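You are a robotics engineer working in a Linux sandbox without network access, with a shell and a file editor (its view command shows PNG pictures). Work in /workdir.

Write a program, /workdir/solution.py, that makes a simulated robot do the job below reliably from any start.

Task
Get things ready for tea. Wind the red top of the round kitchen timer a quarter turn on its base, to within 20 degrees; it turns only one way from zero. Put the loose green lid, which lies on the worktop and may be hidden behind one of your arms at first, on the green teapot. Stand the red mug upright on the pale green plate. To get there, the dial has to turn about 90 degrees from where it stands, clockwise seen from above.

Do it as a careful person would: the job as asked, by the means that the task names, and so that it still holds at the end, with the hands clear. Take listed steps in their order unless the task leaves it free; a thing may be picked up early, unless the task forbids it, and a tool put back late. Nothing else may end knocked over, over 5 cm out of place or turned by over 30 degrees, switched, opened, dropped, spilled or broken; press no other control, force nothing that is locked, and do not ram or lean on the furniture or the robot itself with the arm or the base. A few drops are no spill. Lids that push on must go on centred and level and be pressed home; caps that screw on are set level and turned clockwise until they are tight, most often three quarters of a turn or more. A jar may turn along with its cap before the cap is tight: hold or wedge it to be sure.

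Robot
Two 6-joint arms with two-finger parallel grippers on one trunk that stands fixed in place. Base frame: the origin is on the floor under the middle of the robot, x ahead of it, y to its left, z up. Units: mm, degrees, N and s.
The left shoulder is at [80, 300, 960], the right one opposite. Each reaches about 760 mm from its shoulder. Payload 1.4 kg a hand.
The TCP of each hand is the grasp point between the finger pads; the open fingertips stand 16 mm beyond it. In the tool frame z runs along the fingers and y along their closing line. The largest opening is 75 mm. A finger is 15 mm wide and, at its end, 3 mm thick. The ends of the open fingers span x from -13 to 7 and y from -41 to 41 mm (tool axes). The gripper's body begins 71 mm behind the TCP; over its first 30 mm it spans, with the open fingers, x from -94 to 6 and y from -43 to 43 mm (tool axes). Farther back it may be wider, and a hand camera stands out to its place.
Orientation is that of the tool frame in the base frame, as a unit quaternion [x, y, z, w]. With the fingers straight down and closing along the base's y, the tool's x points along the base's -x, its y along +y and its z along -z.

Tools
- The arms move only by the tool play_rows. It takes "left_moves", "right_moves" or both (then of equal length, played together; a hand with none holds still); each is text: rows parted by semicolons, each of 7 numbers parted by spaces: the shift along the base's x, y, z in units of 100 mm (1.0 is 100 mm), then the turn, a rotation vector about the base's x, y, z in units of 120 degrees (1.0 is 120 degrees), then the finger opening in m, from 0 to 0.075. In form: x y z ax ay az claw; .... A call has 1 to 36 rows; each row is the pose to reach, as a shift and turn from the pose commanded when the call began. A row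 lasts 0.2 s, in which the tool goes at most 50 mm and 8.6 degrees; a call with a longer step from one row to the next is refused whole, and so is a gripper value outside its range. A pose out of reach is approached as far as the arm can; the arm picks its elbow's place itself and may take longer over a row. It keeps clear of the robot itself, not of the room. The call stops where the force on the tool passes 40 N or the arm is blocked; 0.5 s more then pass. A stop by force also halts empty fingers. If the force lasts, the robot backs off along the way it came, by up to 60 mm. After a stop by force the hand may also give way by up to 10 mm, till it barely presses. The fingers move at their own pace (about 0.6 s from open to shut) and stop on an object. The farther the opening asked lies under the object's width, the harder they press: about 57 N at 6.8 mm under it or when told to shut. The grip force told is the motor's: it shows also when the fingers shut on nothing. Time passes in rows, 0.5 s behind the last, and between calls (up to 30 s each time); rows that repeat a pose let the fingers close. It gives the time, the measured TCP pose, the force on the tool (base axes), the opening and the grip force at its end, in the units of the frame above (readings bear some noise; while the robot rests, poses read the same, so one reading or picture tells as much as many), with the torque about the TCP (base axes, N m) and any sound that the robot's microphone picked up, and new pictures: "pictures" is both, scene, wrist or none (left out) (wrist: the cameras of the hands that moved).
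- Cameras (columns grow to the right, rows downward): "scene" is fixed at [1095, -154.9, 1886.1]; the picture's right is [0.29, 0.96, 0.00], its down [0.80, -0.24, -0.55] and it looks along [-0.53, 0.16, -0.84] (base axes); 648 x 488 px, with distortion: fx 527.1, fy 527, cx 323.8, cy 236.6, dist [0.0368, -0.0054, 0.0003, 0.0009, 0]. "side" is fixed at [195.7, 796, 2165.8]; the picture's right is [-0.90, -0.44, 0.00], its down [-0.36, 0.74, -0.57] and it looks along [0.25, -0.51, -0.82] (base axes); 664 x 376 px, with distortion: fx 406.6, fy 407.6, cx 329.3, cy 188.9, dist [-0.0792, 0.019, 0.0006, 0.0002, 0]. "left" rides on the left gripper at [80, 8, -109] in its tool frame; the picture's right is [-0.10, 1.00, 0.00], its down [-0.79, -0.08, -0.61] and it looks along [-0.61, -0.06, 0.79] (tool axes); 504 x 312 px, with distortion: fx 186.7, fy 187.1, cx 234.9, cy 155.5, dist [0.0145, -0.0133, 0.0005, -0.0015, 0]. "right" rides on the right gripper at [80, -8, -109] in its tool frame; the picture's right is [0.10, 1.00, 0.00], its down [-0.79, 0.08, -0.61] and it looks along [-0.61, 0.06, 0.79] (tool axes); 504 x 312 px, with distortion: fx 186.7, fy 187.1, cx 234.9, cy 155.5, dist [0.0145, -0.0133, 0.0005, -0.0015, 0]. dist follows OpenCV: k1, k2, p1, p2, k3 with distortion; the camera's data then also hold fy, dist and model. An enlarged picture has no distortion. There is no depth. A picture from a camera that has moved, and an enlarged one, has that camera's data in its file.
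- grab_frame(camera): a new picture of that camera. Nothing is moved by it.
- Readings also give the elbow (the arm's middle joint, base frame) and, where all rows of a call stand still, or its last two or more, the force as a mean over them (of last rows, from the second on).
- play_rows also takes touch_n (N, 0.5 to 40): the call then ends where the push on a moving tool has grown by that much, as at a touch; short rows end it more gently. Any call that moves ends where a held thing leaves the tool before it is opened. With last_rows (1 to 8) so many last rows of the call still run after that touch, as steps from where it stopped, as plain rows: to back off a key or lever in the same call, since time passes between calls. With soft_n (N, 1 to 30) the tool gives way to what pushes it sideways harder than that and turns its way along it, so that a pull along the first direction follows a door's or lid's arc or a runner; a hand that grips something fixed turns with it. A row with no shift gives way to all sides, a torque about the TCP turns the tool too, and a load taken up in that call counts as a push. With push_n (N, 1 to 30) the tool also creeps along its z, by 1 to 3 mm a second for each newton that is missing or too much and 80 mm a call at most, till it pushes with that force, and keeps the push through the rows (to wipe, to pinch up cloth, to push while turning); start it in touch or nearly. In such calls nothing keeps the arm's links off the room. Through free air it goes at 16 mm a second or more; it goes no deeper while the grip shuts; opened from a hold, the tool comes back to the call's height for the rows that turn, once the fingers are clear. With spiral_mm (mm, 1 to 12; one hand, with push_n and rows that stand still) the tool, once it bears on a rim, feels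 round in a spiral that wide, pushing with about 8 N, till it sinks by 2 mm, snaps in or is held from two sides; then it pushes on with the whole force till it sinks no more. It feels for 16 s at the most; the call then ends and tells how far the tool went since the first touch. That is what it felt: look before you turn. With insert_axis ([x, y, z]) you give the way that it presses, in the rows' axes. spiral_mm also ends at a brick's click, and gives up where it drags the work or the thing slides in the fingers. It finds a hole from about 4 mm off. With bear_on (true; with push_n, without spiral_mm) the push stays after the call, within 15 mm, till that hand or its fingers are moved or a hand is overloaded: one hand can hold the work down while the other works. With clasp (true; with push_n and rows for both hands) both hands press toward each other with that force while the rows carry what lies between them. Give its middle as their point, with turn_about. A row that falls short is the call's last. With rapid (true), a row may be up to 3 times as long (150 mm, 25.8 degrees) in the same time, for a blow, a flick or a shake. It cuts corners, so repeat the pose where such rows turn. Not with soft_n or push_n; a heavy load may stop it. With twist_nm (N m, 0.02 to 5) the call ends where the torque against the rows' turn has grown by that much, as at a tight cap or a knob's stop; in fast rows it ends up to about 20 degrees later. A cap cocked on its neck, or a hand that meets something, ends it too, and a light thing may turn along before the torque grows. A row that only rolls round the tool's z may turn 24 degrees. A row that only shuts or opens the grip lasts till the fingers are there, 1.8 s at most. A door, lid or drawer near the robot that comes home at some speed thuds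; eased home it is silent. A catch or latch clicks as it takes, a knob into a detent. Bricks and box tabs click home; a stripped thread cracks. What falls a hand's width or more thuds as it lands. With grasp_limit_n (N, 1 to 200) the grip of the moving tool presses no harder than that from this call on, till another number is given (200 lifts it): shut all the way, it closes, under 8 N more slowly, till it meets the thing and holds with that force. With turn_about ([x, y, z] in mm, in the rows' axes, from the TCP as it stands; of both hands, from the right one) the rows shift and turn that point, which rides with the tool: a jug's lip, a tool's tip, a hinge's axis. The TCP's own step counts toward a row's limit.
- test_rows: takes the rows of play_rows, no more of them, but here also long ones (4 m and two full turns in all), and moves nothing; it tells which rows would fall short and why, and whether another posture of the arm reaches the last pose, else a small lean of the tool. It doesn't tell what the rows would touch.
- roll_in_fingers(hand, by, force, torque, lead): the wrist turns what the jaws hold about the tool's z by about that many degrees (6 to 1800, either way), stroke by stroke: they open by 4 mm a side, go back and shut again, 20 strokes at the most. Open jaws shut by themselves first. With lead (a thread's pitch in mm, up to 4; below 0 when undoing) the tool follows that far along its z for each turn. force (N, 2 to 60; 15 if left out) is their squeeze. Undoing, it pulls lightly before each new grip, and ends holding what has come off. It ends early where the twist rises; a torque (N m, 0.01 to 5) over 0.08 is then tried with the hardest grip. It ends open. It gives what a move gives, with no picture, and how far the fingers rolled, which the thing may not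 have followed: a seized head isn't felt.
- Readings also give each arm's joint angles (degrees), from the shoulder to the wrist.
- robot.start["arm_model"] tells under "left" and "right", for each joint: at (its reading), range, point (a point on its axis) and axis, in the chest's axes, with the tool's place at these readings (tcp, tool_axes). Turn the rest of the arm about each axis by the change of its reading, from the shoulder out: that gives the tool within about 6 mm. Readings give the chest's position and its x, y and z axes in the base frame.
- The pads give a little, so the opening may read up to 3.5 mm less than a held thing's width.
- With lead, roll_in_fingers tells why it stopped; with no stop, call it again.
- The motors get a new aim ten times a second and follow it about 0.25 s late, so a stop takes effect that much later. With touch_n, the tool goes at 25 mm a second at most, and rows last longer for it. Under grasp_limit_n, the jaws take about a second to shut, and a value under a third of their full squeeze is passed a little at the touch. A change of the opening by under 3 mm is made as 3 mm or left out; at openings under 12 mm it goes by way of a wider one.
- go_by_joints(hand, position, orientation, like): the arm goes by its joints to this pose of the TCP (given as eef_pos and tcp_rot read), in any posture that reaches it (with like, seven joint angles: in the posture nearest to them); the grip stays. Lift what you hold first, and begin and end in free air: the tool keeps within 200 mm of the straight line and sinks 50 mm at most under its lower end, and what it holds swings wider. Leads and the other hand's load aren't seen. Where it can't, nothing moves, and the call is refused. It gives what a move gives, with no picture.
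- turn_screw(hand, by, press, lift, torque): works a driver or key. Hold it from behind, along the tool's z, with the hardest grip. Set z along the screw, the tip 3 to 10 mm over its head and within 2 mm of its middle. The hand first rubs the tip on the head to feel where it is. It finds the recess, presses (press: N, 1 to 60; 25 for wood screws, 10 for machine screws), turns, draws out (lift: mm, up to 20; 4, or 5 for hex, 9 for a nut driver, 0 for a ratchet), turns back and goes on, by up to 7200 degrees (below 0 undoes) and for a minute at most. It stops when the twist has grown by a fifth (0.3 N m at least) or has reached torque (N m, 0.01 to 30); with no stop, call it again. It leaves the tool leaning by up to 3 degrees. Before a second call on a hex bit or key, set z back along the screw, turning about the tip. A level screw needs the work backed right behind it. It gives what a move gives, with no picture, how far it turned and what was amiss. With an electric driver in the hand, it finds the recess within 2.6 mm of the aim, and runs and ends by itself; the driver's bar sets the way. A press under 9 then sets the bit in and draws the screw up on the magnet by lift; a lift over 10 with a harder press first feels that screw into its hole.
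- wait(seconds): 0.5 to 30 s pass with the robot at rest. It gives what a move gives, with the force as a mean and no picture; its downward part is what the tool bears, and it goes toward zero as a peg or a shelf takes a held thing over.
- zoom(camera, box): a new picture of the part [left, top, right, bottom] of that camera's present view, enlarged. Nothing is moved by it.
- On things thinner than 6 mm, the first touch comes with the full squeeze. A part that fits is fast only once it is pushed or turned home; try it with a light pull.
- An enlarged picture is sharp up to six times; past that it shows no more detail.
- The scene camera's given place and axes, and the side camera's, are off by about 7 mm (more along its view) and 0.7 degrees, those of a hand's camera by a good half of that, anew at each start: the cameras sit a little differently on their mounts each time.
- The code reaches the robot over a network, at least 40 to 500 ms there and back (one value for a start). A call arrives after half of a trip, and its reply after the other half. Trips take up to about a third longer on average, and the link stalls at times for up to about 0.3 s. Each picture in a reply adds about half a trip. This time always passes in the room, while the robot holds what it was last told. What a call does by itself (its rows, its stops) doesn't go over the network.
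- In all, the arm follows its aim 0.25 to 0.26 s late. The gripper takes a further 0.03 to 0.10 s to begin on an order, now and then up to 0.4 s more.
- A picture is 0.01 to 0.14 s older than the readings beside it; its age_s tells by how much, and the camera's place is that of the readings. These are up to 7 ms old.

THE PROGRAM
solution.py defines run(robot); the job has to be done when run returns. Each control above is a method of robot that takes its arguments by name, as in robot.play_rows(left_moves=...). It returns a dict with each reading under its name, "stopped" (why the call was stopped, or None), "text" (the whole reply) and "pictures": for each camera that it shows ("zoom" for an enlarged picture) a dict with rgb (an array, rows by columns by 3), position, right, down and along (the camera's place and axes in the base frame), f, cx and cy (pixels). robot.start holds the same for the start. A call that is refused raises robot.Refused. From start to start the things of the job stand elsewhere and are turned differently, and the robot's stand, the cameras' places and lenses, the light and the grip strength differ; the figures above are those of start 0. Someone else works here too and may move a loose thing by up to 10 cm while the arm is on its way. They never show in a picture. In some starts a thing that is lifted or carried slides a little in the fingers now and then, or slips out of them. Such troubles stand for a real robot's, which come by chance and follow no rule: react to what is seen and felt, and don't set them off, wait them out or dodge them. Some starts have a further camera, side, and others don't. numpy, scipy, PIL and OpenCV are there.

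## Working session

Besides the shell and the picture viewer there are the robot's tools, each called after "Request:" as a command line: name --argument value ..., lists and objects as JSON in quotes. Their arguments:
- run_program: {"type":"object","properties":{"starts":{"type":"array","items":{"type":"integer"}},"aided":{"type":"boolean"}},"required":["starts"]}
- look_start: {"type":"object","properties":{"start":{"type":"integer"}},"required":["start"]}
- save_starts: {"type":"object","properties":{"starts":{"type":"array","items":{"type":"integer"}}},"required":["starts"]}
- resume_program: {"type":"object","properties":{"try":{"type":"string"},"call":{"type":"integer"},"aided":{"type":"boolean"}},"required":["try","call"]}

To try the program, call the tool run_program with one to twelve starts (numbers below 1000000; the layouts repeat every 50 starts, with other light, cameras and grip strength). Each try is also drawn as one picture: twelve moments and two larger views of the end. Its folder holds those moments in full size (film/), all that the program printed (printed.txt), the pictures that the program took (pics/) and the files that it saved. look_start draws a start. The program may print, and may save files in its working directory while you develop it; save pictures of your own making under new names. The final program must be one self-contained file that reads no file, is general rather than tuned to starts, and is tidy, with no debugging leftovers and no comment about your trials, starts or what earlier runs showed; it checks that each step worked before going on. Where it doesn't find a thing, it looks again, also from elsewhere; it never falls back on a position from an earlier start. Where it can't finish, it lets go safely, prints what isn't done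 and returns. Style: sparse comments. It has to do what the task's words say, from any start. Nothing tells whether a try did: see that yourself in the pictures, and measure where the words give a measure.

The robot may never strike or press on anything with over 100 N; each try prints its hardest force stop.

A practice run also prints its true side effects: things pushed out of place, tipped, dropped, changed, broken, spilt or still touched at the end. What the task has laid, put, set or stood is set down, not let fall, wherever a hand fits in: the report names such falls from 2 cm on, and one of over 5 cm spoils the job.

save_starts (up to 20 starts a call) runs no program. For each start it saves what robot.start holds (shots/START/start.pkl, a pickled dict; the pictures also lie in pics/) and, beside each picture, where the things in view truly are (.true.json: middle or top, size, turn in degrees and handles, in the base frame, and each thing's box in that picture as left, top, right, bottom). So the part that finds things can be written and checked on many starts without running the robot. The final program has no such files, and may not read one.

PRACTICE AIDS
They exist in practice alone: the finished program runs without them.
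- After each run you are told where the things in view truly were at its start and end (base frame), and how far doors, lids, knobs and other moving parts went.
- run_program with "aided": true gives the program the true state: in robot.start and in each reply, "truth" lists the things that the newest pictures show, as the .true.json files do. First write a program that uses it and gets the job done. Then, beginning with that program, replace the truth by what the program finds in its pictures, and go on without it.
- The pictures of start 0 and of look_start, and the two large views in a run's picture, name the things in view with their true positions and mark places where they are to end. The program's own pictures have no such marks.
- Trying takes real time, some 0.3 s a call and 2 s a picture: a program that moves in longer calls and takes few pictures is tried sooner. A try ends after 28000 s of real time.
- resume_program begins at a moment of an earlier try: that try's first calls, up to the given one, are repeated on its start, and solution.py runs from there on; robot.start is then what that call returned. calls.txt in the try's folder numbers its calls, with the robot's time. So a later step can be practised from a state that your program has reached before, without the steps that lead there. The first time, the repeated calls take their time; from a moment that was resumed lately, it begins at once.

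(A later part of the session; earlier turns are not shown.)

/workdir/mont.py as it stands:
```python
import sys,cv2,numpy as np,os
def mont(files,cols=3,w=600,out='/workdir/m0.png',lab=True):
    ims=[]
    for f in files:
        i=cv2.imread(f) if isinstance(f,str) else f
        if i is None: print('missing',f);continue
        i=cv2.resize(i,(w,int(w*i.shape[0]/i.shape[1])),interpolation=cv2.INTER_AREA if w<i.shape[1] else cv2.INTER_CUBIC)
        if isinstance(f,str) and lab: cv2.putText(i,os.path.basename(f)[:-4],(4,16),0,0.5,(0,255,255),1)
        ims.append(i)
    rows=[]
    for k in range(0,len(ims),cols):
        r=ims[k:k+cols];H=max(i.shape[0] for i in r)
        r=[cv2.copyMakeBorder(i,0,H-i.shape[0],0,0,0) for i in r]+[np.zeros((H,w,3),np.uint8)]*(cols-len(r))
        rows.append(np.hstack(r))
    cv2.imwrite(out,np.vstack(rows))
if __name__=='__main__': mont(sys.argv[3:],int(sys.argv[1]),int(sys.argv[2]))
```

```bash
cd /workdir && cat src/f_job.py; cat dev_shim.py
```

```text
RUN_DOWN = 0.103  # degrees a second
WIND_TO, WOUND_ENOUGH, STILL_WOUND = 97.0, 89.0, 76.0
SEARCHED = (380.0, -640.0), (800.0, 680.0)


class Dial:
    """How far the timer is wound, by the numbers on its top and the red mark on its base."""

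    def __init__(self):
        self.zero, self.wound, self.stroke, self.clock = np.zeros(360), 0.0, 0.0, None

    def now(self, clock):
        return max(self.wound - RUN_DOWN * (clock - self.clock), 0.0) if self.clock else 0.0

    def read(self, sights, clock):
        """Take in views with their fits. Since the last ones, the top may have turned by up to one stroke."""
        def widened(evidence):
            return gaussian_filter1d(maximum_filter1d(evidence, 5, mode="wrap"), 1.5, mode="wrap")

        numbers = sum(widened(np.maximum(read_dial(*sight), 0.0) ** 2) for sight in sights)
        mark = np.max([read_mark(*sight) for sight in sights], 0)
        if not self.wound + self.stroke:
            self.zero += numbers + widened(0.5 * (mark > 0.25))
        else:
            turns = np.arange(int(self.now(clock) - self.wound) - 5, int(self.stroke) + 8)
            turned = max(turns, key=lambda t: (np.roll(self.zero, -t) + numbers).max())
            self.zero = np.roll(self.zero, -turned) + numbers
            slips = np.arange(-8, max(turned, 0) + 10)
            shown = mark[(self.zero.argmax() + int(self.wound) + turned - slips) % 360]
            self.wound = max(self.wound + turned - (slips[shown.argmax()] if shown.max() > 0.25 else 0), 0.0)
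        self.stroke, self.clock = 0.0, clock


class Job:
    def __init__(self, robot):
        self.robot, self.scene, self.dial = robot, Camera(robot, "scene"), Dial()
        self.arms = [Arm(robot, side) for side in ("left", "right")]
        self.things, self.held, self.working = {}, None, None

    def clock(self):
        return max(arm.clock for arm in self.arms)

    # Finding and measuring

    def confirm(self, camera, name, place):
        """The thing, if an enlarged picture shows it standing near this place."""
        shape = SHAPES[name]
        view = camera.close_up(shape.points + place, 60 if len(shape.handle) else 30)
        fit = locate(view, shape, place, UPRIGHT, (15, 0, 15), 0.01 if camera is self.scene else 4)
        if fit.support < shape.enough or fit.score < 0.3 or abs(fit.pos[2] - WORKTOP) > 60:
            return None
        ray = fit.pos + shape.middle - view.eye
        thing = Thing(np.r_[(fit.pos + ray * (WORKTOP - fit.pos[2]) / ray[2])[:2], WORKTOP])
        if len(shape.handle):
            thing.handle += read_handle(view, shape, fit)
        return thing

    def survey(self, camera):
        """Look for the things that are missing, and follow those that have moved. Tells whether any has."""
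        view, moved = camera.whole(), False
        for name, shape in SHAPES.items():
            old = self.things.get(name)
            if self.held and self.held.name == name or old and (camera is not self.scene or not old.on_worktop):
                continue
            for place, score in likely_places(view, shape, *((old.seen[:2] - 125, old.seen[:2] + 125) if old else SEARCHED)):
                if old and (flat(place - old.seen) < 12 + shape.radius / 20 or score < 0.35):
                    break
                thing = self.confirm(camera, name, place)
                if thing and old and flat(thing.pos - old.seen) < 10:
                    break
                if thing:
                    self.things[name], moved = thing, moved or bool(old)
                    break
        return moved

    def find(self, *names):
        """Make sure that these things are known: if need be the hands' cameras search the worktop."""
        for arm, yaw in itertools.product(self.arms[::1 if "mug" in names else -1], (0.0, 40.0, -40.0)):
            if all(name in self.things for name in names):
                return
            if self.held:
                break
            self.use(arm)
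            self.travel(arm, arm.reach(arm.points[0] * [1, 1, 0] + 370 * heading(yaw) + 1110 * UP, hand_rot(yaw, 28))[0][0])
            self.survey(self.scene)
            self.survey(arm.camera)
        for name in names:
            if name not in self.things:
                raise Trouble(f"the {name} can't be found")

    def sight(self, arm, name, pos, rot=UPRIGHT, window=(36, 27, 36), tilt=4.0, behind=None):
        """An enlarged view of a thing from the hand, and its fit there or None."""
        shape = SHAPES[name]
        view = arm.camera.close_up(shape.points @ rot.T + pos, min(window[0], 26) if window[0] < 60 else 200)
        for part in SHAPES[behind[0]].parts if behind else ():
            view.hide(part @ behind[2].T + behind[1], 5.0)
        fit = locate(view, shape, pos, rot, window, tilt)
        return view, fit if fit.support >= shape.enough and fit.score > 0.25 else None

    def look(self, arm, name, behind=None):
        """Measure a thing from the hand, and bring the arm's pose into line with it."""
        thing, shape = self.things[name], SHAPES[name]
        behind = (self.held.name, *self.held.pose()) if self.held else behind
        view, fit = self.sight(arm, name, thing.pos, behind=behind)
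        if fit is None:
            view, fit = self.sight(arm, name, thing.pos, window=(120, 20, 120), behind=behind)
        if fit is None:
            del self.things[name]
            raise Trouble(f"the {name} isn't where it was")
        yaw = thing.yaw
        if len(shape.handle):
            thing.handle += read_handle(view, shape, fit)
        off = arm.learn(fit.pos + fit.rot @ shape.middle, fit.rot[:, 2], thing.pos + shape.middle)
        if off is not None:
            thing.pos = thing.pos + off
        if off is not None or abs(wrap(thing.yaw - yaw)) > 25:
            raise Moved(f"the {name} keeps moving")
        return view, fit

    def check_hold(self):
        """Measure how the thing sits in the fingers."""
        held, (low, high) = self.held, CARGO[self.held.name].widths
        if not low < held.arm.width < high:
            raise Trouble(f"the {held.name} has left the fingers")
        fit = self.sight(held.arm, held.name, *held.pose(), window=(9, 12, 12), tilt=8.0)[1]
        if fit:
            held.set(fit.pos, fit.rot)

    # Moving

    def bulk(self, arm):
        """Points on the hand and on what it holds."""
        points = hand_points(arm.opening)
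        return np.vstack([points, CARGO[self.held.name].bulk @ self.held.rot.T + self.held.pos]) if self.held else points

    def travel(self, arm, goal):
        room, step = (24.0, 26.0) if self.held else (40.0, 42.0)
        arm.play(plan_route(arm, goal, self.bulk(arm), obstacles(self.things), room, step))

    def park(self, arm):
        self.travel(arm, arm.reach(np.array([300.0, arm.points[0][1], 1115.0]), hand_rot(0, 55))[0][0])

    def use(self, arm):
        """Only one arm at a time is over the worktop."""
        if self.working not in (None, arm):
            self.park(self.working)
        self.working = arm

    def hover(self, arm, name, pos, rot):
        """Come to a pose near a thing by way of a roomy one, from which all is looked at once more."""
        self.use(arm)
        self.travel(arm, plan_vantage(arm, self.things, name, pos, rot, self.bulk(arm), [0] if self.held else [0, 8, 16]))
        if self.survey(self.scene):
            raise Moved("things keep moving")
        return self.look(arm, name)

    def home_in(self, arm, name, pos, rot, above):
        """Bring the open fingers down around a thing. Returns the views of it on the way."""
        sights = [self.hover(arm, name, pos + above * UP, rot)]
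        arm.go(pos + above * UP, rot)
        sights.append(self.look(arm, name))
        arm.go(pos + (above - 8) * UP, rot, within=4.0)
        arm.go(pos + 8 * UP, rot, step=10.0)
        for _ in range(4):
            arm.go(pos, rot, within=2.5)
            sights.append(self.look(arm, name))
            if np.linalg.norm(arm.pose()[0] - pos) < 3.2:
                break
        return sights

    def withdraw(self):
        """Take the working hand up from where it is, and let go unless it still carries something."""
        arm = self.working
        if self.held and not CARGO[self.held.name].widths[0] < arm.width < CARGO[self.held.name].widths[1]:
            self.held, arm.load = None, 0.0
        if not self.held and not arm.opening:
            arm.grip(OPEN if arm.width > 30 else 44.0)
        pos, rot = arm.pose()
        if clearance(pos, rot, self.bulk(arm), obstacles(self.things))[0] < 25:
            arm.rise(45.0)

    # The steps

    def wind_timer(self):
        for _ in range(10):
            wound = self.dial.now(self.clock())
            if wound >= WOUND_ENOUGH:
                return
            self.find("timer")
            arm, pitch, yaw, size = plan_stroke(self.arms, self.things, WIND_TO - wound)
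            pos = self.things["timer"].pos + grip_offset("timer", yaw, pitch)
            if arm.opening != OPEN:
                arm.grip(OPEN)
            self.dial.read(self.home_in(arm, "timer", pos, hand_rot(yaw, pitch), 34.0) + self.dial_from_afar(), self.clock())
            size = min(size, WIND_TO - self.dial.wound)
            if size > 3:
                self.stroke(arm, yaw, pitch, size)
            arm.rise(36.0)
            self.dial.read([self.look(arm, "timer")] + self.dial_from_afar(), self.clock())
        raise Trouble("the dial doesn't follow the fingers")

    def dial_from_afar(self):
        shape, place = SHAPES["timer"], self.things["timer"].seen
        view = self.scene.close_up(np.vstack([shape.points, ring(31, 0)]) + place, 14)
        fit = locate(view, shape, place, UPRIGHT, (15, 0, 15), 0.01)
        return [(view, fit)] if fit.support > 0.5 else []

    def stroke(self, arm, yaw, pitch, size):
        """Turn the dial clockwise, bearing down on it so that the base stays."""
        arm.grip(0.0, grasp_limit_n=20)
        if not 54 < arm.width < 66:
            raise Trouble("the fingers missed the dial")
        share = np.r_[np.zeros(6), ease(size / 2.5)[:, 0], np.ones(5)]
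        press = np.r_[np.linspace(0, 1, 7)[1:], np.ones(len(share) - 10), np.linspace(1, 0, 5)[1:]]
        pos, rot = arm.pose()
        path, margin = arm.solve(pos, turn(np.outer(share, -size * UP)) @ rot, arm.q)
        if margin.min() < 0:
            raise Trouble("the stroke is out of reach")
        self.dial.stroke = size
        arm.play(path, arm.give(path, 10.0 * press, -0.05 * press), free=False)
        arm.grip(OPEN)

    def take(self, name):
        cargo, thing = CARGO[name], self.things[name]
        arm, pitch, yaw, side = plan_take(self.arms, self.things, name)
        arm.grip(cargo.opening)
        self.home_in(arm, name, thing.pos + grip_offset(name, yaw, pitch, side), hand_rot(yaw, pitch), cargo.above)
        arm.grip(0.0, grasp_limit_n=cargo.squeeze)
        if not cargo.widths[0] < arm.width < cargo.widths[1]:
            raise Trouble(f"the fingers missed the {name}")
        self.held, arm.load = Held(name, arm, self.things.pop(name).pos), cargo.weight
        arm.rise(30.0, step=10.0)
        self.check_hold()

    def put(self):
        """Set what is held on its seat, let go and rise."""
        held, arm, cargo = self.held, self.held.arm, CARGO[self.held.name]
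        seat, (yaw, tip) = seat_of(held.name, self.things), plan_put(arm, self.things, held.name, held.grasp())

        def over(height):
            return put_pose(seat + height * UP, yaw, tip, held.grasp())

        self.hover(arm, cargo.base, *over(24.0))
        self.check_hold()
        arm.go(*over(24.0), step=15.0)
        for height in (17.0, 16.0, 15.0, 15.0):
            self.check_hold()
            self.look(arm, cargo.base)
            if flat(held.pose()[0] - seat) < cargo.play / 4 and height < 17:
                break
            arm.go(*over(height), within=2.5)
        arm.go(*over(5.0), step=5.0)
        for height in (-3.0, -8.0):
            arm.go(*over(height), step=5.0, free=False)
            self.check_hold()
            self.look(arm, cargo.base)
            if held.pose()[0][2] < seat[2] + 3 + 0.7 * tip:
                break
        else:
            raise Trouble(f"the {held.name} doesn't come down on the {cargo.base}")
        self.let_go(seat)

    def let_go(self, place):
        held, arm = self.held, self.held.arm
        arm.load = 0.0
        arm.go(*arm.pose(), free=False)
        arm.grip(CARGO[held.name].opening)
        self.things[held.name], self.held = Thing(place), None
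        arm.rise(CARGO[held.name].above)

    def move_onto(self, name):
        cargo = CARGO[name]
        if not self.held:
            self.find(name, cargo.base)
            self.take(name)
        self.find(cargo.base)
        self.put()
        arm, seat = self.working, seat_of(name, self.things)
        self.look(arm, cargo.base, behind=(name, seat, UPRIGHT))
        fit = self.sight(arm, name, seat, window=(24, 15, 24), tilt=6.0)[1]
        if not fit or flat(fit.pos - seat) > cargo.play or abs(fit.pos[2] - seat[2]) > 5 or tilt_of(fit.rot) > 6:
            raise Trouble(f"the {name} doesn't sit right on the {cargo.base}")

    def prepare(self):
        """Lift both hands clear of the worktop and out of the scene camera's way."""
        for arm in self.arms:
            pos, rot = arm.pose()
            arm.go(np.array([pos[0] - 30, pos[1], max(pos[2] + 10, WORKTOP + 100)]), turn(-15 * rot[:, 1]) @ rot)
            arm.take_up(arm.reach(np.array([300.0, arm.points[0][1], 1115.0]), hand_rot(0, 55))[0][0])
            arm.camera.calibrate()
        self.survey(self.scene)

    def attempt(self, step, *args):
        """Try a step till it is done. Returns None, or what is wrong."""
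        wrong, failures = None, 0.0
        while failures < 4:
            try:
                if wrong:
                    self.recover(wrong)
                return step(*args)
            except (Trouble, self.robot.Refused) as trouble:
                wrong, failures = trouble, failures + (0.4 if isinstance(trouble, Moved) else 1)
        return wrong

    def recover(self, trouble):
        if self.working:
            self.withdraw()
            if not isinstance(trouble, Moved) and not self.held:
                self.park(self.working)
        if not isinstance(trouble, Moved):
            self.survey(self.scene)


class Held:
    """A thing in a hand's fingers, with its pose in the tool frame."""

    def __init__(self, name, arm, origin):
        self.name, self.arm, self.origin = name, arm, origin
        self.set(origin, UPRIGHT)

    def set(self, pos, rot):
        tool_pos, tool_rot = self.arm.pose()
        self.pos, self.rot = (pos - tool_pos) @ tool_rot, tool_rot.T @ rot

    def pose(self):
        tool_pos, tool_rot = self.arm.pose()
        return tool_pos + tool_rot @ self.pos, tool_rot @ self.rot

    def grasp(self):
        return self.pos, self.rot[:, 2]


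def run(robot):
    job = Job(robot)
    job.prepare()
    for words, *step in [("the timer is not wound", job.wind_timer), ("the lid is not on the teapot", job.move_onto, "lid"),
                         ("the mug is not on the plate", job.move_onto, "mug")]:
        wrong = job.attempt(*step)
        if wrong:
            print(f"Not done: {words}: {wrong}")
    job.use(None)


import pickle, time, traceback
np.set_printoptions(precision=1, suppress=True, linewidth=200)
OUT = open('trace.txt', 'w'); SIGHTS = []; MOVES = []
def say(*a): print(*a, file=OUT, flush=True)
class Logged:
    def __init__(s, robot):
        s.r = robot; s.start = robot.start; s.Refused = robot.Refused; s.n = 0; s.last = robot.start; s.pic = None
        s.T = {t['name']: t for t in robot.start.get('truth', [])}; s.fresh = set()
    def __getattr__(s, name):
        def call(**k):
            r = getattr(s.r, name)(**k); s.n += 1
            if 'clock' in r: s.last = r
            for p in r.get('pictures', {}).values(): s.pic = p
            for t in r.get('truth', []):
                o = s.T.get(t['name'])
                if o and t['name'] in NAMES.values() and np.linalg.norm(np.subtract(o['centre'], t['centre'])) > 1.5 and not (JOB[0].held and NAMES[JOB[0].held.name] == t['name']):
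                    say('      TRUTH moved', t['name'], o['centre'], t['centre'], t.get('yaw'), t.get('tilt'))
                s.T[t['name']] = t
            extra = {a: b for a, b in r.items() if 'sound' in a or 'hear' in a or 'microphone' in a}
            if extra or r.get('stopped'): say('      !!', s.n, name, r.get('stopped'), extra)
            return r
        return call
NAMES = {'timer': 'kitchen timer', 'lid': 'teapot lid', 'pot': 'teapot', 'mug': 'mug', 'plate': 'side plate'}
JOB = []
def truth(name):
    t = JOB[0].robot.T.get(NAMES[name])
    if not t: return np.full(3, np.nan)
    c = np.array(t['centre']) + {'pot': 3, 'mug': -19}.get(name, 0) * heading(t['yaw']); c[2] -= t['size'][2] / 2
    return c
def tr(name):
    t = JOB[0].robot.T.get(NAMES[name], {}); return f"{truth(name)} yaw {t.get('yaw')} tilt {t.get('tilt')}"
def hook(cls, name):
    def deco(f):
        old = getattr(cls, name) if not isinstance(cls, dict) else cls[name]
        new = lambda *a, **k: f(old, *a, **k)
        if isinstance(cls, dict): cls[name] = new
        else: setattr(cls, name, new)
    return deco
def stamp(): return '%3d %5.1f' % (JOB[0].robot.n, JOB[0].robot.last['clock'])
@hook(Job, '__init__')
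def _(old, s, r): JOB.append(s); old(s, r)
@hook(Arm, 'play')
def _(old, s, path, lead=0.0, free=True):
    q0, p0 = s.q, s.pose()[0]; old(s, path, lead, free); p = s.forward(path[-1])[0][0]
    MOVES.append((s.side, q0, path, s.aim.copy(), s.q.copy(), s.way.copy(), s.lag.copy(), s.load, free))
    say(stamp(), '  play', s.side[0], len(path), 'by', p - p0, 'err', s.pose()[0] - p, 'q', s.q.round(), 'F', np.array(JOB[0].robot.last[s.side + '_force']), '' if free else 'contact')
@hook(Arm, 'grip')
def _(old, s, o, **k): old(s, o, **k); say(stamp(), '  grip', o, '->', s.width, JOB[0].robot.last[s.side + '_finger_force'])
@hook(HandCamera, 'calibrate')
def _(old, s): ok = old(s); say(stamp(), 'mount', s.name, ok, s.mount); return ok
@hook(globals(), 'locate')
def _(old, view, shape, pos, rot, window, tilt):
    fit = old(view, shape, pos, rot, window, tilt); J = JOB[0]; name = next((k for k, v in SHAPES.items() if v is shape), 'fingers')
    SIGHTS.append(dict(n=J.robot.n, name=name, rgb=view.rgb.astype(np.uint8), eye=view.eye, axes=view.axes, f=view.f, centre=view.centre, dist=view.dist, clear=view.clear,
                       args=(pos, rot, window, tilt), fit=(fit.pos, fit.rot, fit.support, fit.score), T=dict(J.robot.T), held=J.held and J.held.name,
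                       arm=J.working and (J.working.side, J.working.pose(), J.working.q, J.working.width)))
    say(stamp(), '  see', name, 'far' if tilt < .1 else 'wrist', 'off', fit.pos - pos, 'tilt', turn_of(fit.rot @ rot.T)[:2], 'sup %.2f score %.2f' % (fit.support, fit.score), 'WIDE' if window[0] > 60 else '')
    return fit
@hook(Job, 'confirm')
def _(old, s, camera, name, place):
    t = old(s, camera, name, place)
    say(stamp(), 'confirm', camera.name, name, place, t and (t.pos - truth(name), t.yaw, round(t.handle.max(), 2)), '| true', tr(name)); return t
@hook(Job, 'check_hold')
def _(old, s):
    old(s); h = s.held; b = CARGO[h.name].base
    if b in s.things: say(stamp(), '  hold', h.pos, 'tilt %.1f' % tilt_of(h.pose()[1]), 'to seat', h.pose()[0] - seat_of(h.name, s.things), '| true', truth(h.name) - truth(b) - CARGO[h.name].seat * UP, s.robot.T.get(NAMES[h.name], {}).get('tilt'))
@hook(Job, 'look')
def _(old, s, arm, name, behind=None):
    r = old(s, arm, name, behind); h = s.held
    if h: say(stamp(), '  look: to seat', h.pose()[0] - seat_of(h.name, s.things), '| true', truth(h.name) - truth(name) - CARGO[h.name].seat * UP, s.robot.T.get(NAMES[h.name], {}).get('tilt'))
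    return r
@hook(Dial, 'read')
def _(old, s, sights, clock):
    old(s, sights, clock); T = JOB[0].robot.T
    say(stamp(), 'DIAL', s.wound, 'zero', s.zero.argmax(), 'marks', np.array([read_mark(*x).max() for x in sights]), '| true', T.get('dial', {}).get('now'), 'base', T.get('kitchen timer', {}).get('yaw'))
for _n in ('plan_stroke', 'plan_take', 'plan_put'):
    @hook(globals(), _n)
    def _(old, *a): r = old(*a); say(stamp(), old.__name__, [getattr(v, 'side', None) or round(float(v), 1) for v in r]); return r
@hook(Job, 'recover')
def _(old, s, t): say(stamp(), 'RECOVER', type(t).__name__, t); print('recover', t); old(s, t)
_run = run
def run(robot):
    r = Logged(robot)
    try: _run(r)
    except Exception: say(traceback.format_exc()); raise
    finally:
        say(stamp(), 'END', *[k + ' ' + tr(k) for k in NAMES], r.T.get('dial', {}).get('now'))
        pickle.dump(SIGHTS, open('sights.pkl', 'wb')); pickle.dump(MOVES, open('moves.pkl', 'wb'))
```

```bash
cd /workdir && cat lib1.py; cat exp5.py; cat t17.py; cat dbg.py; cat sv.py; ls runs runs/013*
```

```text
np.set_printoptions(precision=2,suppress=True,linewidth=200)
LAG=np.array([.17,.52,.45,.45,.3,.24]);KP=np.array([80,80,80,10,10,10.])
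class H:
    def __init__(s,b,h):
        s.b=b;s.h=h;s.a=a=Arm(b.r.start['arm_model'][h],np.array(b.r.start['chest position']));u,_,v=np.linalg.svd(a.R);a.R=u@v
        s.C=list(b.pose(h));s.w=.075
    def q(s): return s.a.ik(*s.b.pose(s.h),np.array(s.b.s[s.h+'_joint angles'])[[0,1,3,4,5,6]])[0]
    def play(s,poses,**k):
        C=s.C
        rows=';'.join(' '.join(f'{v:.6f}' for v in [*((p-C[0])/100),*(np.degrees(Rot.from_matrix(R@C[1].T).as_rotvec())/120),s.w]) for p,R in poses)
        r=s.b.upd(s.b.r.play_rows(**{s.h+'_moves':rows},**k));C[:]=poses[-1]
        if r['stopped']: print(r['stopped']);C[:]=s.b.pose(s.h)
        for k in r:
            if 'reach' in k or 'sound' in k or 'heard' in k: print(k,r[k]);
        return r
    def line(s,p,R,n=None):
        C=s.C;d=Rot.from_matrix(R@C[1].T).as_rotvec()
        n=n or int(max(1,np.ceil(np.linalg.norm(p-C[0])/30),np.ceil(np.degrees(np.linalg.norm(d))/6)))
        return [(C[0]+(p-C[0])*i/n,Rot.from_rotvec(d*i/n).as_matrix()@C[1]) for i in range(1,n+1)]
    def go(s,p,R,n=None,dither=False,**k):
        p=np.array(p,float);poses=s.line(p,R,n)
        if dither:
            qt=s.a.ik(p,R,s.q())[0];L=np.array([.2,.7,-.6,.55,.35,.35])
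            poses+=[s.a.fk(qt+L*m*(-1)**j)[:2] for j,m in enumerate([1.8,1.55,1.3,1.05,.8,.55,0])]
        return s.play(poses,**k)
    def loaded(s,q,F,T=np.zeros(3)):
        p,R,P,A=s.a.fk(q)
        return q+np.degrees((np.cross(A,p-P)/1000@F+A@T)/KP)
def snap(b,cam,X,size,name):
    p=b.shot(cam,name+'_full');z=b.zoom(cam,X,size,name)
    b.log.append((name,z,{k:v for k,v in b.s.items() if k not in('pictures','arm_model')},dict(b.T)));pickle.dump(b.log,open('log.pkl','wb'))
def zbox(b,cam,box,name):
    z=b.r.zoom(camera=cam,box=box)['pictures']['zoom'];cv2.imwrite(name+'.png',z['rgb'][:,:,::-1])
    b.log.append((name,z,{k:v for k,v in b.s.items() if k not in('pictures','arm_model')},dict(b.T)));pickle.dump(b.log,open('log.pkl','wb'))
def uv(yaw): return np.array([np.cos(np.radians(yaw)),np.sin(np.radians(yaw)),0])
def run(robot):
    b=B(robot);h='left';L=H(b,h)
    L.go(L.C[0]+[-30,0,90],L.C[1]);L.go([400,300,1090],ori(0,50))
    def rep(t):
        r=b.s;p,R=b.pose(h)
        print(t,b.T['dial']['now'],*[b.T['kitchen timer'][k] for k in ['centre','yaw','tilt']],'|',p,'pitch %.1f'%np.degrees(np.arccos(-R[2,2])),r['left_force'],r['left_torque'],r['left_finger_force'])
    for trial,(push,grip) in enumerate([(3,15),(6,15),(9,20),(6,50)]):
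        c=np.array(b.T['dial']['centre']);y0=radial(h,c);yaw=y0+25;R=ori(yaw,50)
        c=c+[0,6,0]
        L.go(c+[0,0,40],R);L.go(c+[0,0,-3],R,5,dither=True)
        L.w=0;L.play([tuple(L.C)],grasp_limit_n=grip,pictures='scene');rep(f'shut {push} {grip}')
        p,R=b.pose(h);q=L.q()
        Q=[q]
        for i in range(1,21): Q.append(L.a.ik(p,Rot.from_euler('z',-2.5*i,degrees=True).as_matrix()@R,Q[-1])[0])
        Q=np.array(Q);S=np.clip(np.gradient(Q,axis=0)/.1,-1,1);F=np.array([0,0,-push])
        L.play([L.a.fk(L.loaded(q,F*i/6))[:2] for i in range(1,7)],pictures='scene');rep('pushed')
        wz(b,h,f'lz{trial}b')
        for k in range(4):
            L.play([L.a.fk(L.loaded(Q[i],F,np.array([0,0,-.05]))+LAG*S[i])[:2] for i in range(5*k+1,5*k+6)],pictures='scene');rep('turned')
        wz(b,h,f'lz{trial}c')
        L.play([L.a.fk(L.loaded(Q[-1],F*i/4))[:2] for i in range(3,-1,-1)],pictures='scene');rep('eased')
        L.w=.075;L.play([tuple(L.C)]);L.go(L.C[0]+[0,0,45],L.C[1],pictures='scene');rep('let go')
from dbg import *
import sys
M=pickle.load(open(f'runs/{sys.argv[1]}/moves.pkl','rb'))
prev={}
for side,q0,path,aim,q,way,lag,load,free in M[int(sys.argv[2]):int(sys.argv[3])]:
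    print(side[0],len(path),'want',(path[-1]-q0)[1:4],'did',(q-q0)[1:4],'daim',(aim-prev.get(side,aim))[1:4],'aim-q',(aim-q)[1:4],'way',way[1:4].round(1),'lag',lag[1:4],'q3 %.0f'%q[2]);prev[side]=aim
import pickle,glob
exec(compile(''.join(open(f).read() for f in sorted(glob.glob('/workdir/src/[a-y]_*.py'))),'SRC','exec'))
from data import *
from mont import mont
np.set_printoptions(precision=2,suppress=True,linewidth=200)
def draw(view,shape,fit,img=None,col=(0,255,255),z=1,normals=False):
    img=cv2.resize(view.rgb[:,:,::-1].astype(np.uint8),None,fx=z,fy=z) if img is None else img
    p,n=shape.outline(view,fit.pos,fit.rot)
    U=view.project(p@fit.rot.T+fit.pos)
    for u,nn in zip(U[view.holds(U)],n[view.holds(U)]):
        if normals: cv2.line(img,tuple((u*z).astype(int)),tuple((u*z+6*nn).astype(int)),(255,0,255))
        cv2.circle(img,tuple(np.round(((u+.5)*z-.5)*8).astype(int)),8,col,-1,cv2.LINE_AA,3)
    return img
class FakeRobot:
    def __init__(s,d): s.start=d
from dbg import *
import sys
def sights(run): return pickle.load(open(f'/workdir/runs/{run}/sights.pkl','rb'))
def sview(s):
    v=View(dict(rgb=s['rgb'],position=s['eye'],right=s['axes'][0],down=s['axes'][1],along=s['axes'][2],f=s['f'][0],fy=s['f'][1],cx=s['centre'][0],cy=s['centre'][1],dist=s['dist']));v.clear=s['clear'].copy();return v
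def pic(s,fit=None,label=''):
    v=sview(s);sh=SHAPES.get(s['name']) or Fingers();im=s['rgb'][:,:,::-1].copy()
    c,_=cv2.findContours(1-v.clear,cv2.RETR_LIST,cv2.CHAIN_APPROX_NONE);cv2.drawContours(im,c,-1,(255,128,0),1)
    fit=fit or Fit(*s['fit'][:3]);im=draw(v,sh,fit,im)
    if s['arm'] and s['args'][3]>.1: im=im[::-1,::-1].copy()
    cv2.putText(im,'%s %d %s %.2f'%(label,s['n'],s['name'],fit.support),(4,16),0,.5,(0,255,255),1);return im
if __name__=='__main__':
    N=[int(a) for a in sys.argv[2:]];mont([pic(s) for s in sights(sys.argv[1]) if s['n'] in N],4,490)
runs:
003_start0
004_start0
005_start0
006_start0
007_start0
008_start0
008_start7
009_start0
010_start0
011_start0
012_start1
012_start17
012_start2
012_start8
013_start0

runs/013_start0:
calls.txt
film
film.png
moves.pkl
pics
printed.txt
sights.pkl
solution.py
trace.txt
```

```bash
cd /workdir && head -c 14000 runs/013*/trace.txt
```

```text
  1   2.1   play l 7 by [-30.   -0.  110.5] err [-0.1  1.  -0.7] q [-0.  3. 96. 66. 90. -0.] F [-0.4 -0.6 -2.4] 
  3   3.5   see fingers far off [ 3.8  0.4 -0.7] tilt [ 0. -0.] sup 1.00 score 0.98 
  3   3.5 mount left True [ 1.6 -0.4 -3.5]
  4   5.8   play r 7 by [-30.   -0.  115.7] err [ 0.6 -0.6  0.9] q [-0.  4. 95. 67. 89. -0.] F [-1.3  1.4 -1.1] 
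  6   7.2   see fingers far off [ 8.  -2.3  3.4] tilt [0. 0.] sup 0.99 score 0.88 
  6   7.2 mount right True [ 7.3  2.3 -4.6]
  8   7.2   see pot far off [-16.1  -4.5 -32. ] tilt [ 0. -0.] sup 0.61 score 0.84 
  8   7.2 confirm scene pot [ 597.8 -150.   900. ] (array([-0.1,  9.3,  0.5]), np.float64(165.0), np.float64(0.51)) | true [ 598.9 -163.9  899.5] yaw -17.0 tilt 0
  9   7.2   see mug far off [ 3.3  2.  -2.3] tilt [ 0. -0.] sup 0.79 score 0.71 
  9   7.2 confirm scene mug [665. 250. 900.] (array([-0. ,  3. ,  0.5]), np.float64(265.0), np.float64(0.39)) | true [669.3 248.  899.5] yaw -91.0 tilt 0
 10   7.2   see plate far off [ -6.5   5.8 -15.5] tilt [-0. -0.] sup 0.90 score 1.00 
 10   7.2 confirm scene plate [624.4 448.9 900. ] (array([1.4, 2.1, 0. ]), np.float64(0.0), np.float64(0.0)) | true [624. 443. 900.] yaw -79.0 tilt 0
 11   7.2   see lid far off [ -3.3  -1.9 -11.9] tilt [0. 0.] sup 1.00 score 1.00 
 11   7.2 confirm scene lid [ 660. -375.  900.] (array([-0.9, 11.8,  0. ]), np.float64(0.0), np.float64(0.0)) | true [ 663. -386.  900.] yaw -42.0 tilt 0
 12   7.2   see timer far off [-3.5  3.7 -5.3] tilt [-0. -0.] sup 1.00 score 1.00 
 12   7.2 confirm scene timer [575.  80. 900.] (array([1.5, 6.3, 0. ]), np.float64(0.0), np.float64(0.0)) | true [573.  76. 900.] yaw -14.0 tilt 0
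 12   7.2 plan_stroke ['left', 46.0, 27.1, 48.5]
 13  14.5   play l 14 by [ 234.6 -238.3 -105.6] err [2.  0.5 4.1] q [ 35.  48.  34.  71. 129.  52.] F [0.6 0.1 2.1] 
 15  14.5   see timer wrist off [-5.8  4.7 -8. ] tilt [3.5 3.5] sup 0.99 score 1.00 
 16  16.8   play l 4 by [ 38.   19.2 -41.9] err [-0.3 -0.4 -5.9] q [ 31.  59.  24.  71. 128.  45.] F [ 5.  -3.3  2.7] 
 17  16.8   see timer wrist off [ 1.3  2.6 -0.7] tilt [0.6 1.4] sup 0.90 score 0.80 
 18  18.3   play l 2 by [ 3.   2.3 -2.8] err [0.  0.8 5.1] q [ 30.  55.  31.  66. 127.  44.] F [ 5.5 -3.5  0.6] 
 19  19.4   play l 2 by [-0.  -0.7 -5.1] err [-0.7  0.1  2.6] q [ 30.  56.  30.  67. 127.  44.] F [ 3.9 -2.8  2.6] 
 20  20.9   play l 4 by [  0.7  -0.1 -20.6] err [-0.5 -0.2 -3.3] q [ 30.  54.  40.  59. 127.  44.] F [ 7.4 -3.9  0.9] 
 21  22.1   play l 2 by [ 0.5  0.2 -4.7] err [-0.5 -0.8  2.7] q [ 31.  53.  41.  58. 127.  44.] F [10.7 -6.9  2.7] 
 22  23.2   play l 2 by [ 0.5  0.8 -2.7] err [-0.3  0.2 -1.4] q [ 30.  53.  42.  58. 127.  44.] F [ 6.7 -5.   1. ] 
 23  23.2   see timer wrist off [25.5  2.2 -3.3] tilt [-2.6  3.6] sup 0.81 score 0.81 
 23  23.2 RECOVER Moved the timer keeps moving
 24  25.3   play l 5 by [-4.   1.8 44.8] err [ -3.6   1.2 -11.7] q [ 30.  60.  20.  75. 127.  44.] F [ 1.5 -1.7  0.7] 
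 24  25.3 plan_stroke ['left', 46.0, 13.6, 48.5]
 25  27.9   play l 8 by [ 7.7 -5.4 42.2] err [ 3.6 -0.8 18. ] q [ 29.  50.  29.  63. 119.  29.] F [-8.8  5.1 -4.3] 
 27  27.9   see timer wrist off [-28.3  -5.3   3. ] tilt [0.  0.3] sup 1.00 score 1.00 
 27  27.9 RECOVER Moved the timer keeps moving
 27  27.9 plan_stroke ['left', 46.0, 22.1, 48.5]
 28  30.5   play l 4 by [-30.2  -8.8 -18. ] err [-0.5 -1.8 -3. ] q [ 33.  53.  26.  73. 126.  41.] F [ 1.   0.7 -0.1] 
 30  30.5   see timer wrist off [-2.8 -2.   2.9] tilt [-0.   0.6] sup 1.00 score 1.00 
 31  32.9   play l 4 by [ 26.1  11.2 -34. ] err [ -4.7   3.4 -10.1] q [ 30.  51.  39.  61. 124.  38.] F [-10.7   6.8  -4.3] 
 32  32.9   see timer wrist off [ 1.1  2.6 -0.3] tilt [0.1 0.2] sup 0.87 score 0.82 
 33  34.7   play l 2 by [ 6.1 -0.9  1.8] err [ 4.  -2.3 12.7] q [ 30.  52.  36.  60. 124.  38.] F [ 6.5 -4.   1.2] 
 34  36.0   play l 3 by [ -4.    2.3 -12.7] err [ 1.6 -0.5  1.7] q [ 30.  52.  39.  59. 124.  38.] F [ 2.  -1.7  1. ] 
 35  37.5   play l 4 by [ -1.6   0.5 -19.7] err [-1.1 -0.2 -4.4] q [ 30.  50.  47.  53. 124.  38.] F [ 4.5 -3.   1.1] 
 36  38.6   play l 2 by [ 1.1  0.2 -3.6] err [-0.1  1.5 -1.5] q [ 30.  49.  50.  51. 124.  38.] F [-3.7  2.  -1. ] 
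 37  38.6   see timer wrist off [32.4  6.1 -8.8] tilt [-2.2  4. ] sup 0.76 score 0.79 
 37  38.6 RECOVER Moved the timer keeps moving
 38  40.7   play l 5 by [-0.  0. 45.] err [ 0.5 -0.6  2.3] q [ 30.  54.  30.  65. 124.  38.] F [-0.5  0.4  0.3] 
 38  40.7 plan_stroke ['left', 46.0, 9.2, 48.5]
 39  43.3   play l 8 by [ 6.3  2.6 28.3] err [-0.4  0.7 -0.1] q [ 28.  49.  33.  60. 115.  24.] F [ 0.2  0.4 -1.5] 
 41  43.3   see timer wrist off [-37.3  -8.2   0.3] tilt [-0.1  0.7] sup 1.00 score 1.00 
 41  43.3 RECOVER Moved the timer keeps moving
 41  43.3 plan_stroke ['left', 46.0, 22.1, 48.5]
 42  46.2   play l 5 by [-34.5 -15.3   0.1] err [ 0.7  0.3 -4. ] q [ 32.  52.  28.  72. 125.  40.] F [-4.8  4.2 -2.7] 
 44  46.2   see timer wrist off [-1.4 -3.1  0.3] tilt [-0.   0.4] sup 0.99 score 1.00 
 45  48.6   play l 4 by [ 26.2   8.1 -35.7] err [-1.5 -0.1 -2.5] q [ 30.  52.  36.  62. 124.  38.] F [-7.4  3.5 -1.4] 
 46  48.6   see timer wrist off [ 1.3  2.7 -0.6] tilt [0.1 0.1] sup 0.92 score 0.84 
 47  50.1   play l 2 by [ 2.9  2.6 -6. ] err [-0.2  0.4  2.9] q [ 30.  51.  40.  58. 124.  38.] F [ 2.4 -2.1  1.1] 
 48  51.6   play l 4 by [  0.2  -0.4 -20.9] err [ 1.  -1.3  5.2] q [ 30.  50.  45.  54. 124.  38.] F [ 2.7 -2.6  1.6] 
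 49  52.9   play l 3 by [ -0.9   1.3 -13.2] err [ 0.1 -0.2 -3.9] q [ 30.  50.  50.  51. 124.  38.] F [ 3.2 -2.4  1.6] 
 50  54.0   play l 2 by [-0.1  0.3  3.9] err [-1.1  1.2 -0. ] q [ 30.  50.  48.  52. 124.  37.] F [ 0.3 -1.3 -1.9] 
 51  54.0   see timer wrist off [25.6 21.  -8.7] tilt [0.2 5.7] sup 0.76 score 0.78 
 51  54.0 RECOVER Moved the timer keeps moving
 52  56.1   play l 5 by [-0.  0. 45.] err [0.  1.7 2. ] q [ 30.  54.  30.  66. 124.  37.] F [ 5.7 -3.2  2.9] 
 52  56.1 plan_stroke ['left', 46.0, 15.1, 48.5]
 53  58.5   play l 7 by [ 3.3 10.1 27.1] err [ 0.4 -0.3 11.7] q [ 28.  50.  28.  65. 118.  29.] F [ 6.8 -5.2  1.3] 
 55  58.5   see timer wrist off [-31.2 -21.5   0.9] tilt [-0.1  0.4] sup 1.00 score 1.00 
 55  58.5 RECOVER Moved the timer keeps moving
 55  58.5 plan_stroke ['left', 46.0, 22.0, 48.5]
 56  61.4   play l 4 by [-30.1 -24.4 -11.7] err [ -1.9  -1.4 -11.3] q [ 33.  52.  29.  72. 125.  41.] F [-7.9  6.8 -4.5] 
 58  61.4   see timer wrist off [-2.  -1.6  0.5] tilt [0.  0.2] sup 0.99 score 1.00 
 59  63.7   play l 4 by [ 27.9  11.1 -28.2] err [ 3.2 -0.  -0.8] q [ 30.  54.  32.  64. 124.  38.] F [-1.8 -0.1  0.9] 
 60  63.7   see timer wrist off [ 1.7  2.2 -0.2] tilt [0. 0.] sup 0.94 score 0.83 
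 61  65.2   play l 2 by [-1.5  2.1 -7.4] err [-3.   1.6 -2.6] q [ 30.  50.  42.  58. 123.  37.] F [ 0.6 -1.1 -2.2] 
 62  66.3   play l 2 by [ 3.  -1.6  2.6] err [ 1.8 -0.2  9.5] q [ 30.  52.  37.  60. 124.  38.] F [-6.9  3.9 -2.2] 
 63  67.4   play l 2 by [-1.8  0.2 -9.5] err [ 1.4 -0.5  4.9] q [ 30.  51.  39.  59. 123.  37.] F [-0.2  0.1 -1. ] 
 64  68.5   play l 2 by [-1.4  0.5 -4.9] err [ 0.8 -2.3  3. ] q [ 30.  51.  39.  59. 124.  37.] F [ 6.6 -3.9  4.4] 
 65  70.0   play l 4 by [ -0.8   2.3 -21. ] err [-1.2  1.5 -1.4] q [ 30.  50.  46.  54. 123.  38.] F [ 9.  -7.   3.3] 
 66  71.3   play l 2 by [ 1.2 -1.5 -6.6] err [-0.2  0.3 -1.5] q [ 30.  49.  49.  51. 123.  37.] F [-1.8  0.9  0.3] 
 67  71.3   see timer wrist off [ 2.   1.5 -1.8] tilt [0.2 0.5] sup 0.74 score 0.82 
 68  71.3   see timer far off [-3.3  1.6 -5.8] tilt [ 0. -0.] sup 0.74 score 0.83 
 68  71.3 DIAL 0.0 zero 257 marks [0.5 0.5 0.  0. ] | true 0.0 base -14.0
 69  74.1   grip 0.0 -> 61.6 16.5
      TRUTH moved kitchen timer [573.0, 76.0, 917.0] [573.0, 74.0, 917.0] -49.0 0
 70  81.2   play l 32 by [-0.  0. -0.] err [ 0.7 -0.8 -2. ] q [22. 37. 74. 25. 86. -7.] F [-6.2  2.2 -0.7] contact
 71  82.3   grip 75.0 -> 74.5 0.0
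 72  83.9   play l 4 by [-0.  0. 36.] err [-0.9 -0.1  0.7] q [22. 36. 67. 33. 85. -7.] F [-5.6  1.6 -1.6] 
 73  83.9   see timer wrist off [-4.3 -4.3  0.3] tilt [-0.8  0.5] sup 0.96 score 0.91 
 74  83.9   see timer far off [-2.8 -0.8 -5.6] tilt [-0. -0.] sup 0.98 score 0.99 
 74  83.9 DIAL 48.0 zero 209 marks [0. 0.] | true 11.7 base -49.0
 74  83.9 plan_stroke ['left', 46.0, 22.0, 49.0]
 75  88.9   play l 16 by [-27.3 -11.5  39.7] err [ 3.4 -1.8  1.1] q [ 33.  56.  19.  76. 125.  41.] F [ 1.8 -0.8  1.1] 
 77  88.9   see timer wrist off [ 0.9 -2.5  2. ] tilt [ 0.1 -0.1] sup 0.99 score 1.00 
 78  91.2   play l 4 by [ 25.1  10.5 -39.2] err [ -3.1   0.9 -11.7] q [ 30.  54.  34.  63. 124.  38.] F [-12.3   5.7  -3.7] 
 79  91.2   see timer wrist off [14.6  5.5 -1.6] tilt [-1.3  4.6] sup 0.69 score 0.86 
 80  91.2   see timer wrist off [ 20.   -0.5 -11.8] tilt [-5.7  4. ] sup 0.77 score 0.78 WIDE
 80  91.2 RECOVER Moved the timer keeps moving
 81  93.9   play l 5 by [-14.9   6.4  44.8] err [-1.9  0.7 -2.1] q [ 31.  56.  19.  77. 124.  39.] F [ 0.7  0.3 -0.1] 
 81  93.9 plan_stroke ['left', 46.0, 13.4, 50.0]
 82  96.1   play l 6 by [14.7 -9.9  8.9] err [ 3.  -0.1 -2.3] q [ 30.  55.  23.  68. 118.  29.] F [ 0.1 -2.  -1.6] 
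 84  96.1   see timer wrist off [-22.2  -2.8   0.6] tilt [-0.  0.] sup 0.99 score 1.00 
 84  96.1 RECOVER Moved the timer keeps moving
 84  96.1 plan_stroke ['left', 46.0, 22.3, 50.3]
 85  99.2   play l 6 by [-37.7 -12.8  -7.7] err [ -2.3   0.1 -17.9] q [ 34.  48.  40.  67. 126.  43.] F [-9.   7.2 -5.2] 
 87  99.2   see timer wrist off [-3.5 -0.3 -1.2] tilt [ 0.3 -0.2] sup 1.00 score 1.00 
 88 101.5   play l 4 by [ 40.3  16.3 -13.3] err [ 3.3 -1.  22.6] q [ 30.  54.  27.  66. 124.  39.] F [ 2.4 -1.6  3.9] 
 89 101.5   see timer wrist off [2.3 0.6 0.5] tilt [-0.1  0.2] sup 0.99 score 0.99 
 90 103.2   play l 3 by [ -0.8   1.7 -30.1] err [-3.   1.4 -0.4] q [ 30.  50.  42.  58. 123.  38.] F [ 1.4 -1.3 -0.1] 
 91 104.7   play l 4 by [  3.   -1.4 -17.6] err [ 2.9 -1.3  6.8] q [ 30.  52.  41.  57. 124.  38.] F [-6.1  3.1 -2.2] 
 92 106.1   play l 3 by [ -2.9   1.3 -14.9] err [ 0.2  0.2 -7. ] q [ 30.  51.  47.  52. 124.  38.] F [-4.2  2.3 -2.3] 
 93 107.2   play l 2 by [-0.2 -0.3  7. ] err [-3.9  1.3 -2.5] q [ 30.  50.  48.  53. 124.  38.] F [-3.1  2.4 -1.7] 
 94 108.3   play l 2 by [ 3.9 -1.3  2.5] err [ 4.4 -2.2  6.4] q [ 30.  50.  46.  52. 124.  38.] F [ 3.8 -3.3  2.5] 
 95 109.3   play l 2 by [-4.4  2.2 -6.4] err [-3.9  2.6 -4.3] q [ 30.  50.  47.  54. 124.  38.] F [-4.1  2.2 -0.8] 
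 96 109.3   see timer wrist off [22.9  8.9 -7.5] tilt [-1.4  4.6] sup 0.78 score 0.82 
 96 109.3 RECOVER Moved the timer keeps moving
 97 111.5   play l 5 by [-0.  0. 45.] err [ -2.5   1.8 -11.8] q [ 30.  59.  22.  72. 124.  38.] F [-1.3  1.5 -0.5] 
 97 111.5 plan_stroke ['left', 46.0, 14.3, 51.8]
 98 113.8   play l 7 by [ 4.7 -1.7 45.1] err [ 0.1 -1.2 13.5] q [ 29.  52.  24.  67. 118.  30.] F [-2.4  0.6 -0.9] 
100 113.8   see timer wrist off [-26.7 -10.4   1.1] tilt [-0.   0.2] sup 1.00 score 1.00 
100 113.8 RECOVER Moved the timer keeps moving
100 113.8 plan_stroke ['left', 46.0, 22.3, 52.1]
101 116.5   play l 4 by [-39.2 -18.9 -23.5] err [-2.3  1.1 -4. ] q [ 34.  46.  40.  67. 126.  42.] F [-6.9  6.8 -5.1] 
103 116.5   see timer wrist off [-3.3 -0.7 -0.5] tilt [ 0.1 -0.2] sup 1.00 score 1.00 
104 118.8   play l 4 by [ 40.5  15.1 -26.4] err [ 4.4 -3.4  9.8] q [ 30.  55.  30.  64. 124.  39.] F [ 4.4 -3.3  2.9] 
105 118.8   see timer wrist off [2.7 1.2 0.5] tilt [ 0.1 -0.1] sup 1.00 score 0.94 
106 120.5   play l 3 by [ -1.9   4.5 -17.3] err [ 0.4 -0.4 -7.2] q [ 30.  53.  38.  59. 124.  38.] F [ 0.7 -0.8 -0.9] 
107 121.6   play l 2 by [-0.4  0.4  7.2] err [-2.2  1.4 -1.9] q [ 30.  54.  35.  63. 124.  38.] F [ 3.2 -1.9  0.7] 
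108 123.1   play l 4 by [  2.3  -1.4 -16.1] err [-0.4  0.2 -1.1] q [ 30.  51.  44.  55. 124.  38.] F [-3.   1.6 -0.3] 
109 124.2   play l 2 by [ 0.4 -0.2 -6.9] err [-1.2  0.3  0.1] q [ 30.  50.  47.  53. 124.  38.] F [ 3.5 -2.9  0.9] 
110 124.2   see timer wrist off [-0.3 -0.1 -0.3] tilt [ 0.  -0.5] sup 0.92 score 0.73 
111 124.2   see timer far off [-2.9 -0.5 -5.8] tilt [ 0. -0.] sup 0.74 score 0.82 
111 124.2 DIAL 40.0 zero 217 marks [0.  0.9 0.  0. ] | true 3.9 base -49.0
112 126.7   grip 0.0 -> 61.4 16.1
      TRUTH moved kitchen timer [573.0, 74.0, 917.0] [578.0, 71.0, 917.0] -99.0 0
113 134.2   play l 34 by [-0.  0. -0.] err [ 4.2 -2.4 -1. ] q [22. 38. 73. 26. 83. -9.] F [-7.   2.4  0.3] contact
114 135.3   grip 75.0 -> 75.0 0.1
115 136.8   play l 4 by [-0.  0. 36.] err [ 0.2 -0.3 -5.8] q [22. 38. 65. 35. 83. -9.] F [-3.1  2.2 -2.4] 
116 136.8   see timer wrist off [ 3.3 -3.4 -0.3] tilt [-0.8  0.2] sup 0.86 score 0.86 
117 136.8   see timer far off [ 1.  -2.9 -6.4] tilt [-0. -0.] sup 0.96 score 0.98 
117 136.8 DIAL 92.0 zero 165 marks [1. 0.] | true 5.8 base -99.0
117 136.8 plan_take ['right', 44.0, -7.0, 0.0]
118 138.8   grip 44.0 -> 43.9 0.1
119 142.8   play l 16 by [-276.3  215.9  139.1] err [-1.4  2.3  1.7] q [  3. -38. 113.  52.  92.  -2.] F [-0.2 -1.1 -0.7] 
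120 146.2   play r 13 by [ 328.7  -70.2 -123.7] err [-0.7 -0.2  1.1] q [-7. 39. 58. 39. 90.  0.] F [-3.5  1.9 -1.2] 
122 146.2   see lid wrist off [ -1.6 -12.3 -10.8] tilt [-1.1  1.4] sup 0.86 score 0.90 
123 148.5   play r 4 by [ 31.3 -14.3 -31.4] err [-1.8  1.2  0.1] q [-8. 50. 45. 42. 90. -2.] F [1.9 0.1 0.6] 
124 148.5   see lid wrist off [1.6 0.3 1.9] tilt [-0.3  0.1] sup 0.77 score 0.86 
125 150.1   play r 2 by [ 3.5 -0.7 -6.3] err [ 0.2 -1.2 -0.6] q [-8. 51. 45. 41. 90. -2.] F [-7.5  1.4 -1.3] 
126 151.6   play r 4 by [ -0.2   1.2 -15.5] err [ 1.7 -0.   4.9] q [-8. 50. 49. 38. 90. -2.] F [10.1 -1.4  2.9] 
127 152.8   play r 3 by [ -1.7   0.  -12.9] err [ 0.6  1.1 -2.8] q [-8. 50. 52. 35. 90. -1.] F [ 5.6 -1.5  2.6] 
128 153.9   play r 2 by [-0.6 -1.1  2.8] err [-1.3 -0.9 -2.9] q [-8. 50. 53. 34. 90. -2.] F [11.1 -1.8  2.2] 
129 155.1   play r 2 by [1.3 0.9 2.9] err [-0.9  0.9 -1.8] q [-8. 50. 52. 36. 90. -2.] F [-5.3  0.3 -1.8] 
130 155.1   see lid wrist off [ 3.4  2.4 -0.7] tilt [0.6 0. ] sup 0.61 score 0.79 
131 156.6   play r 2 
```

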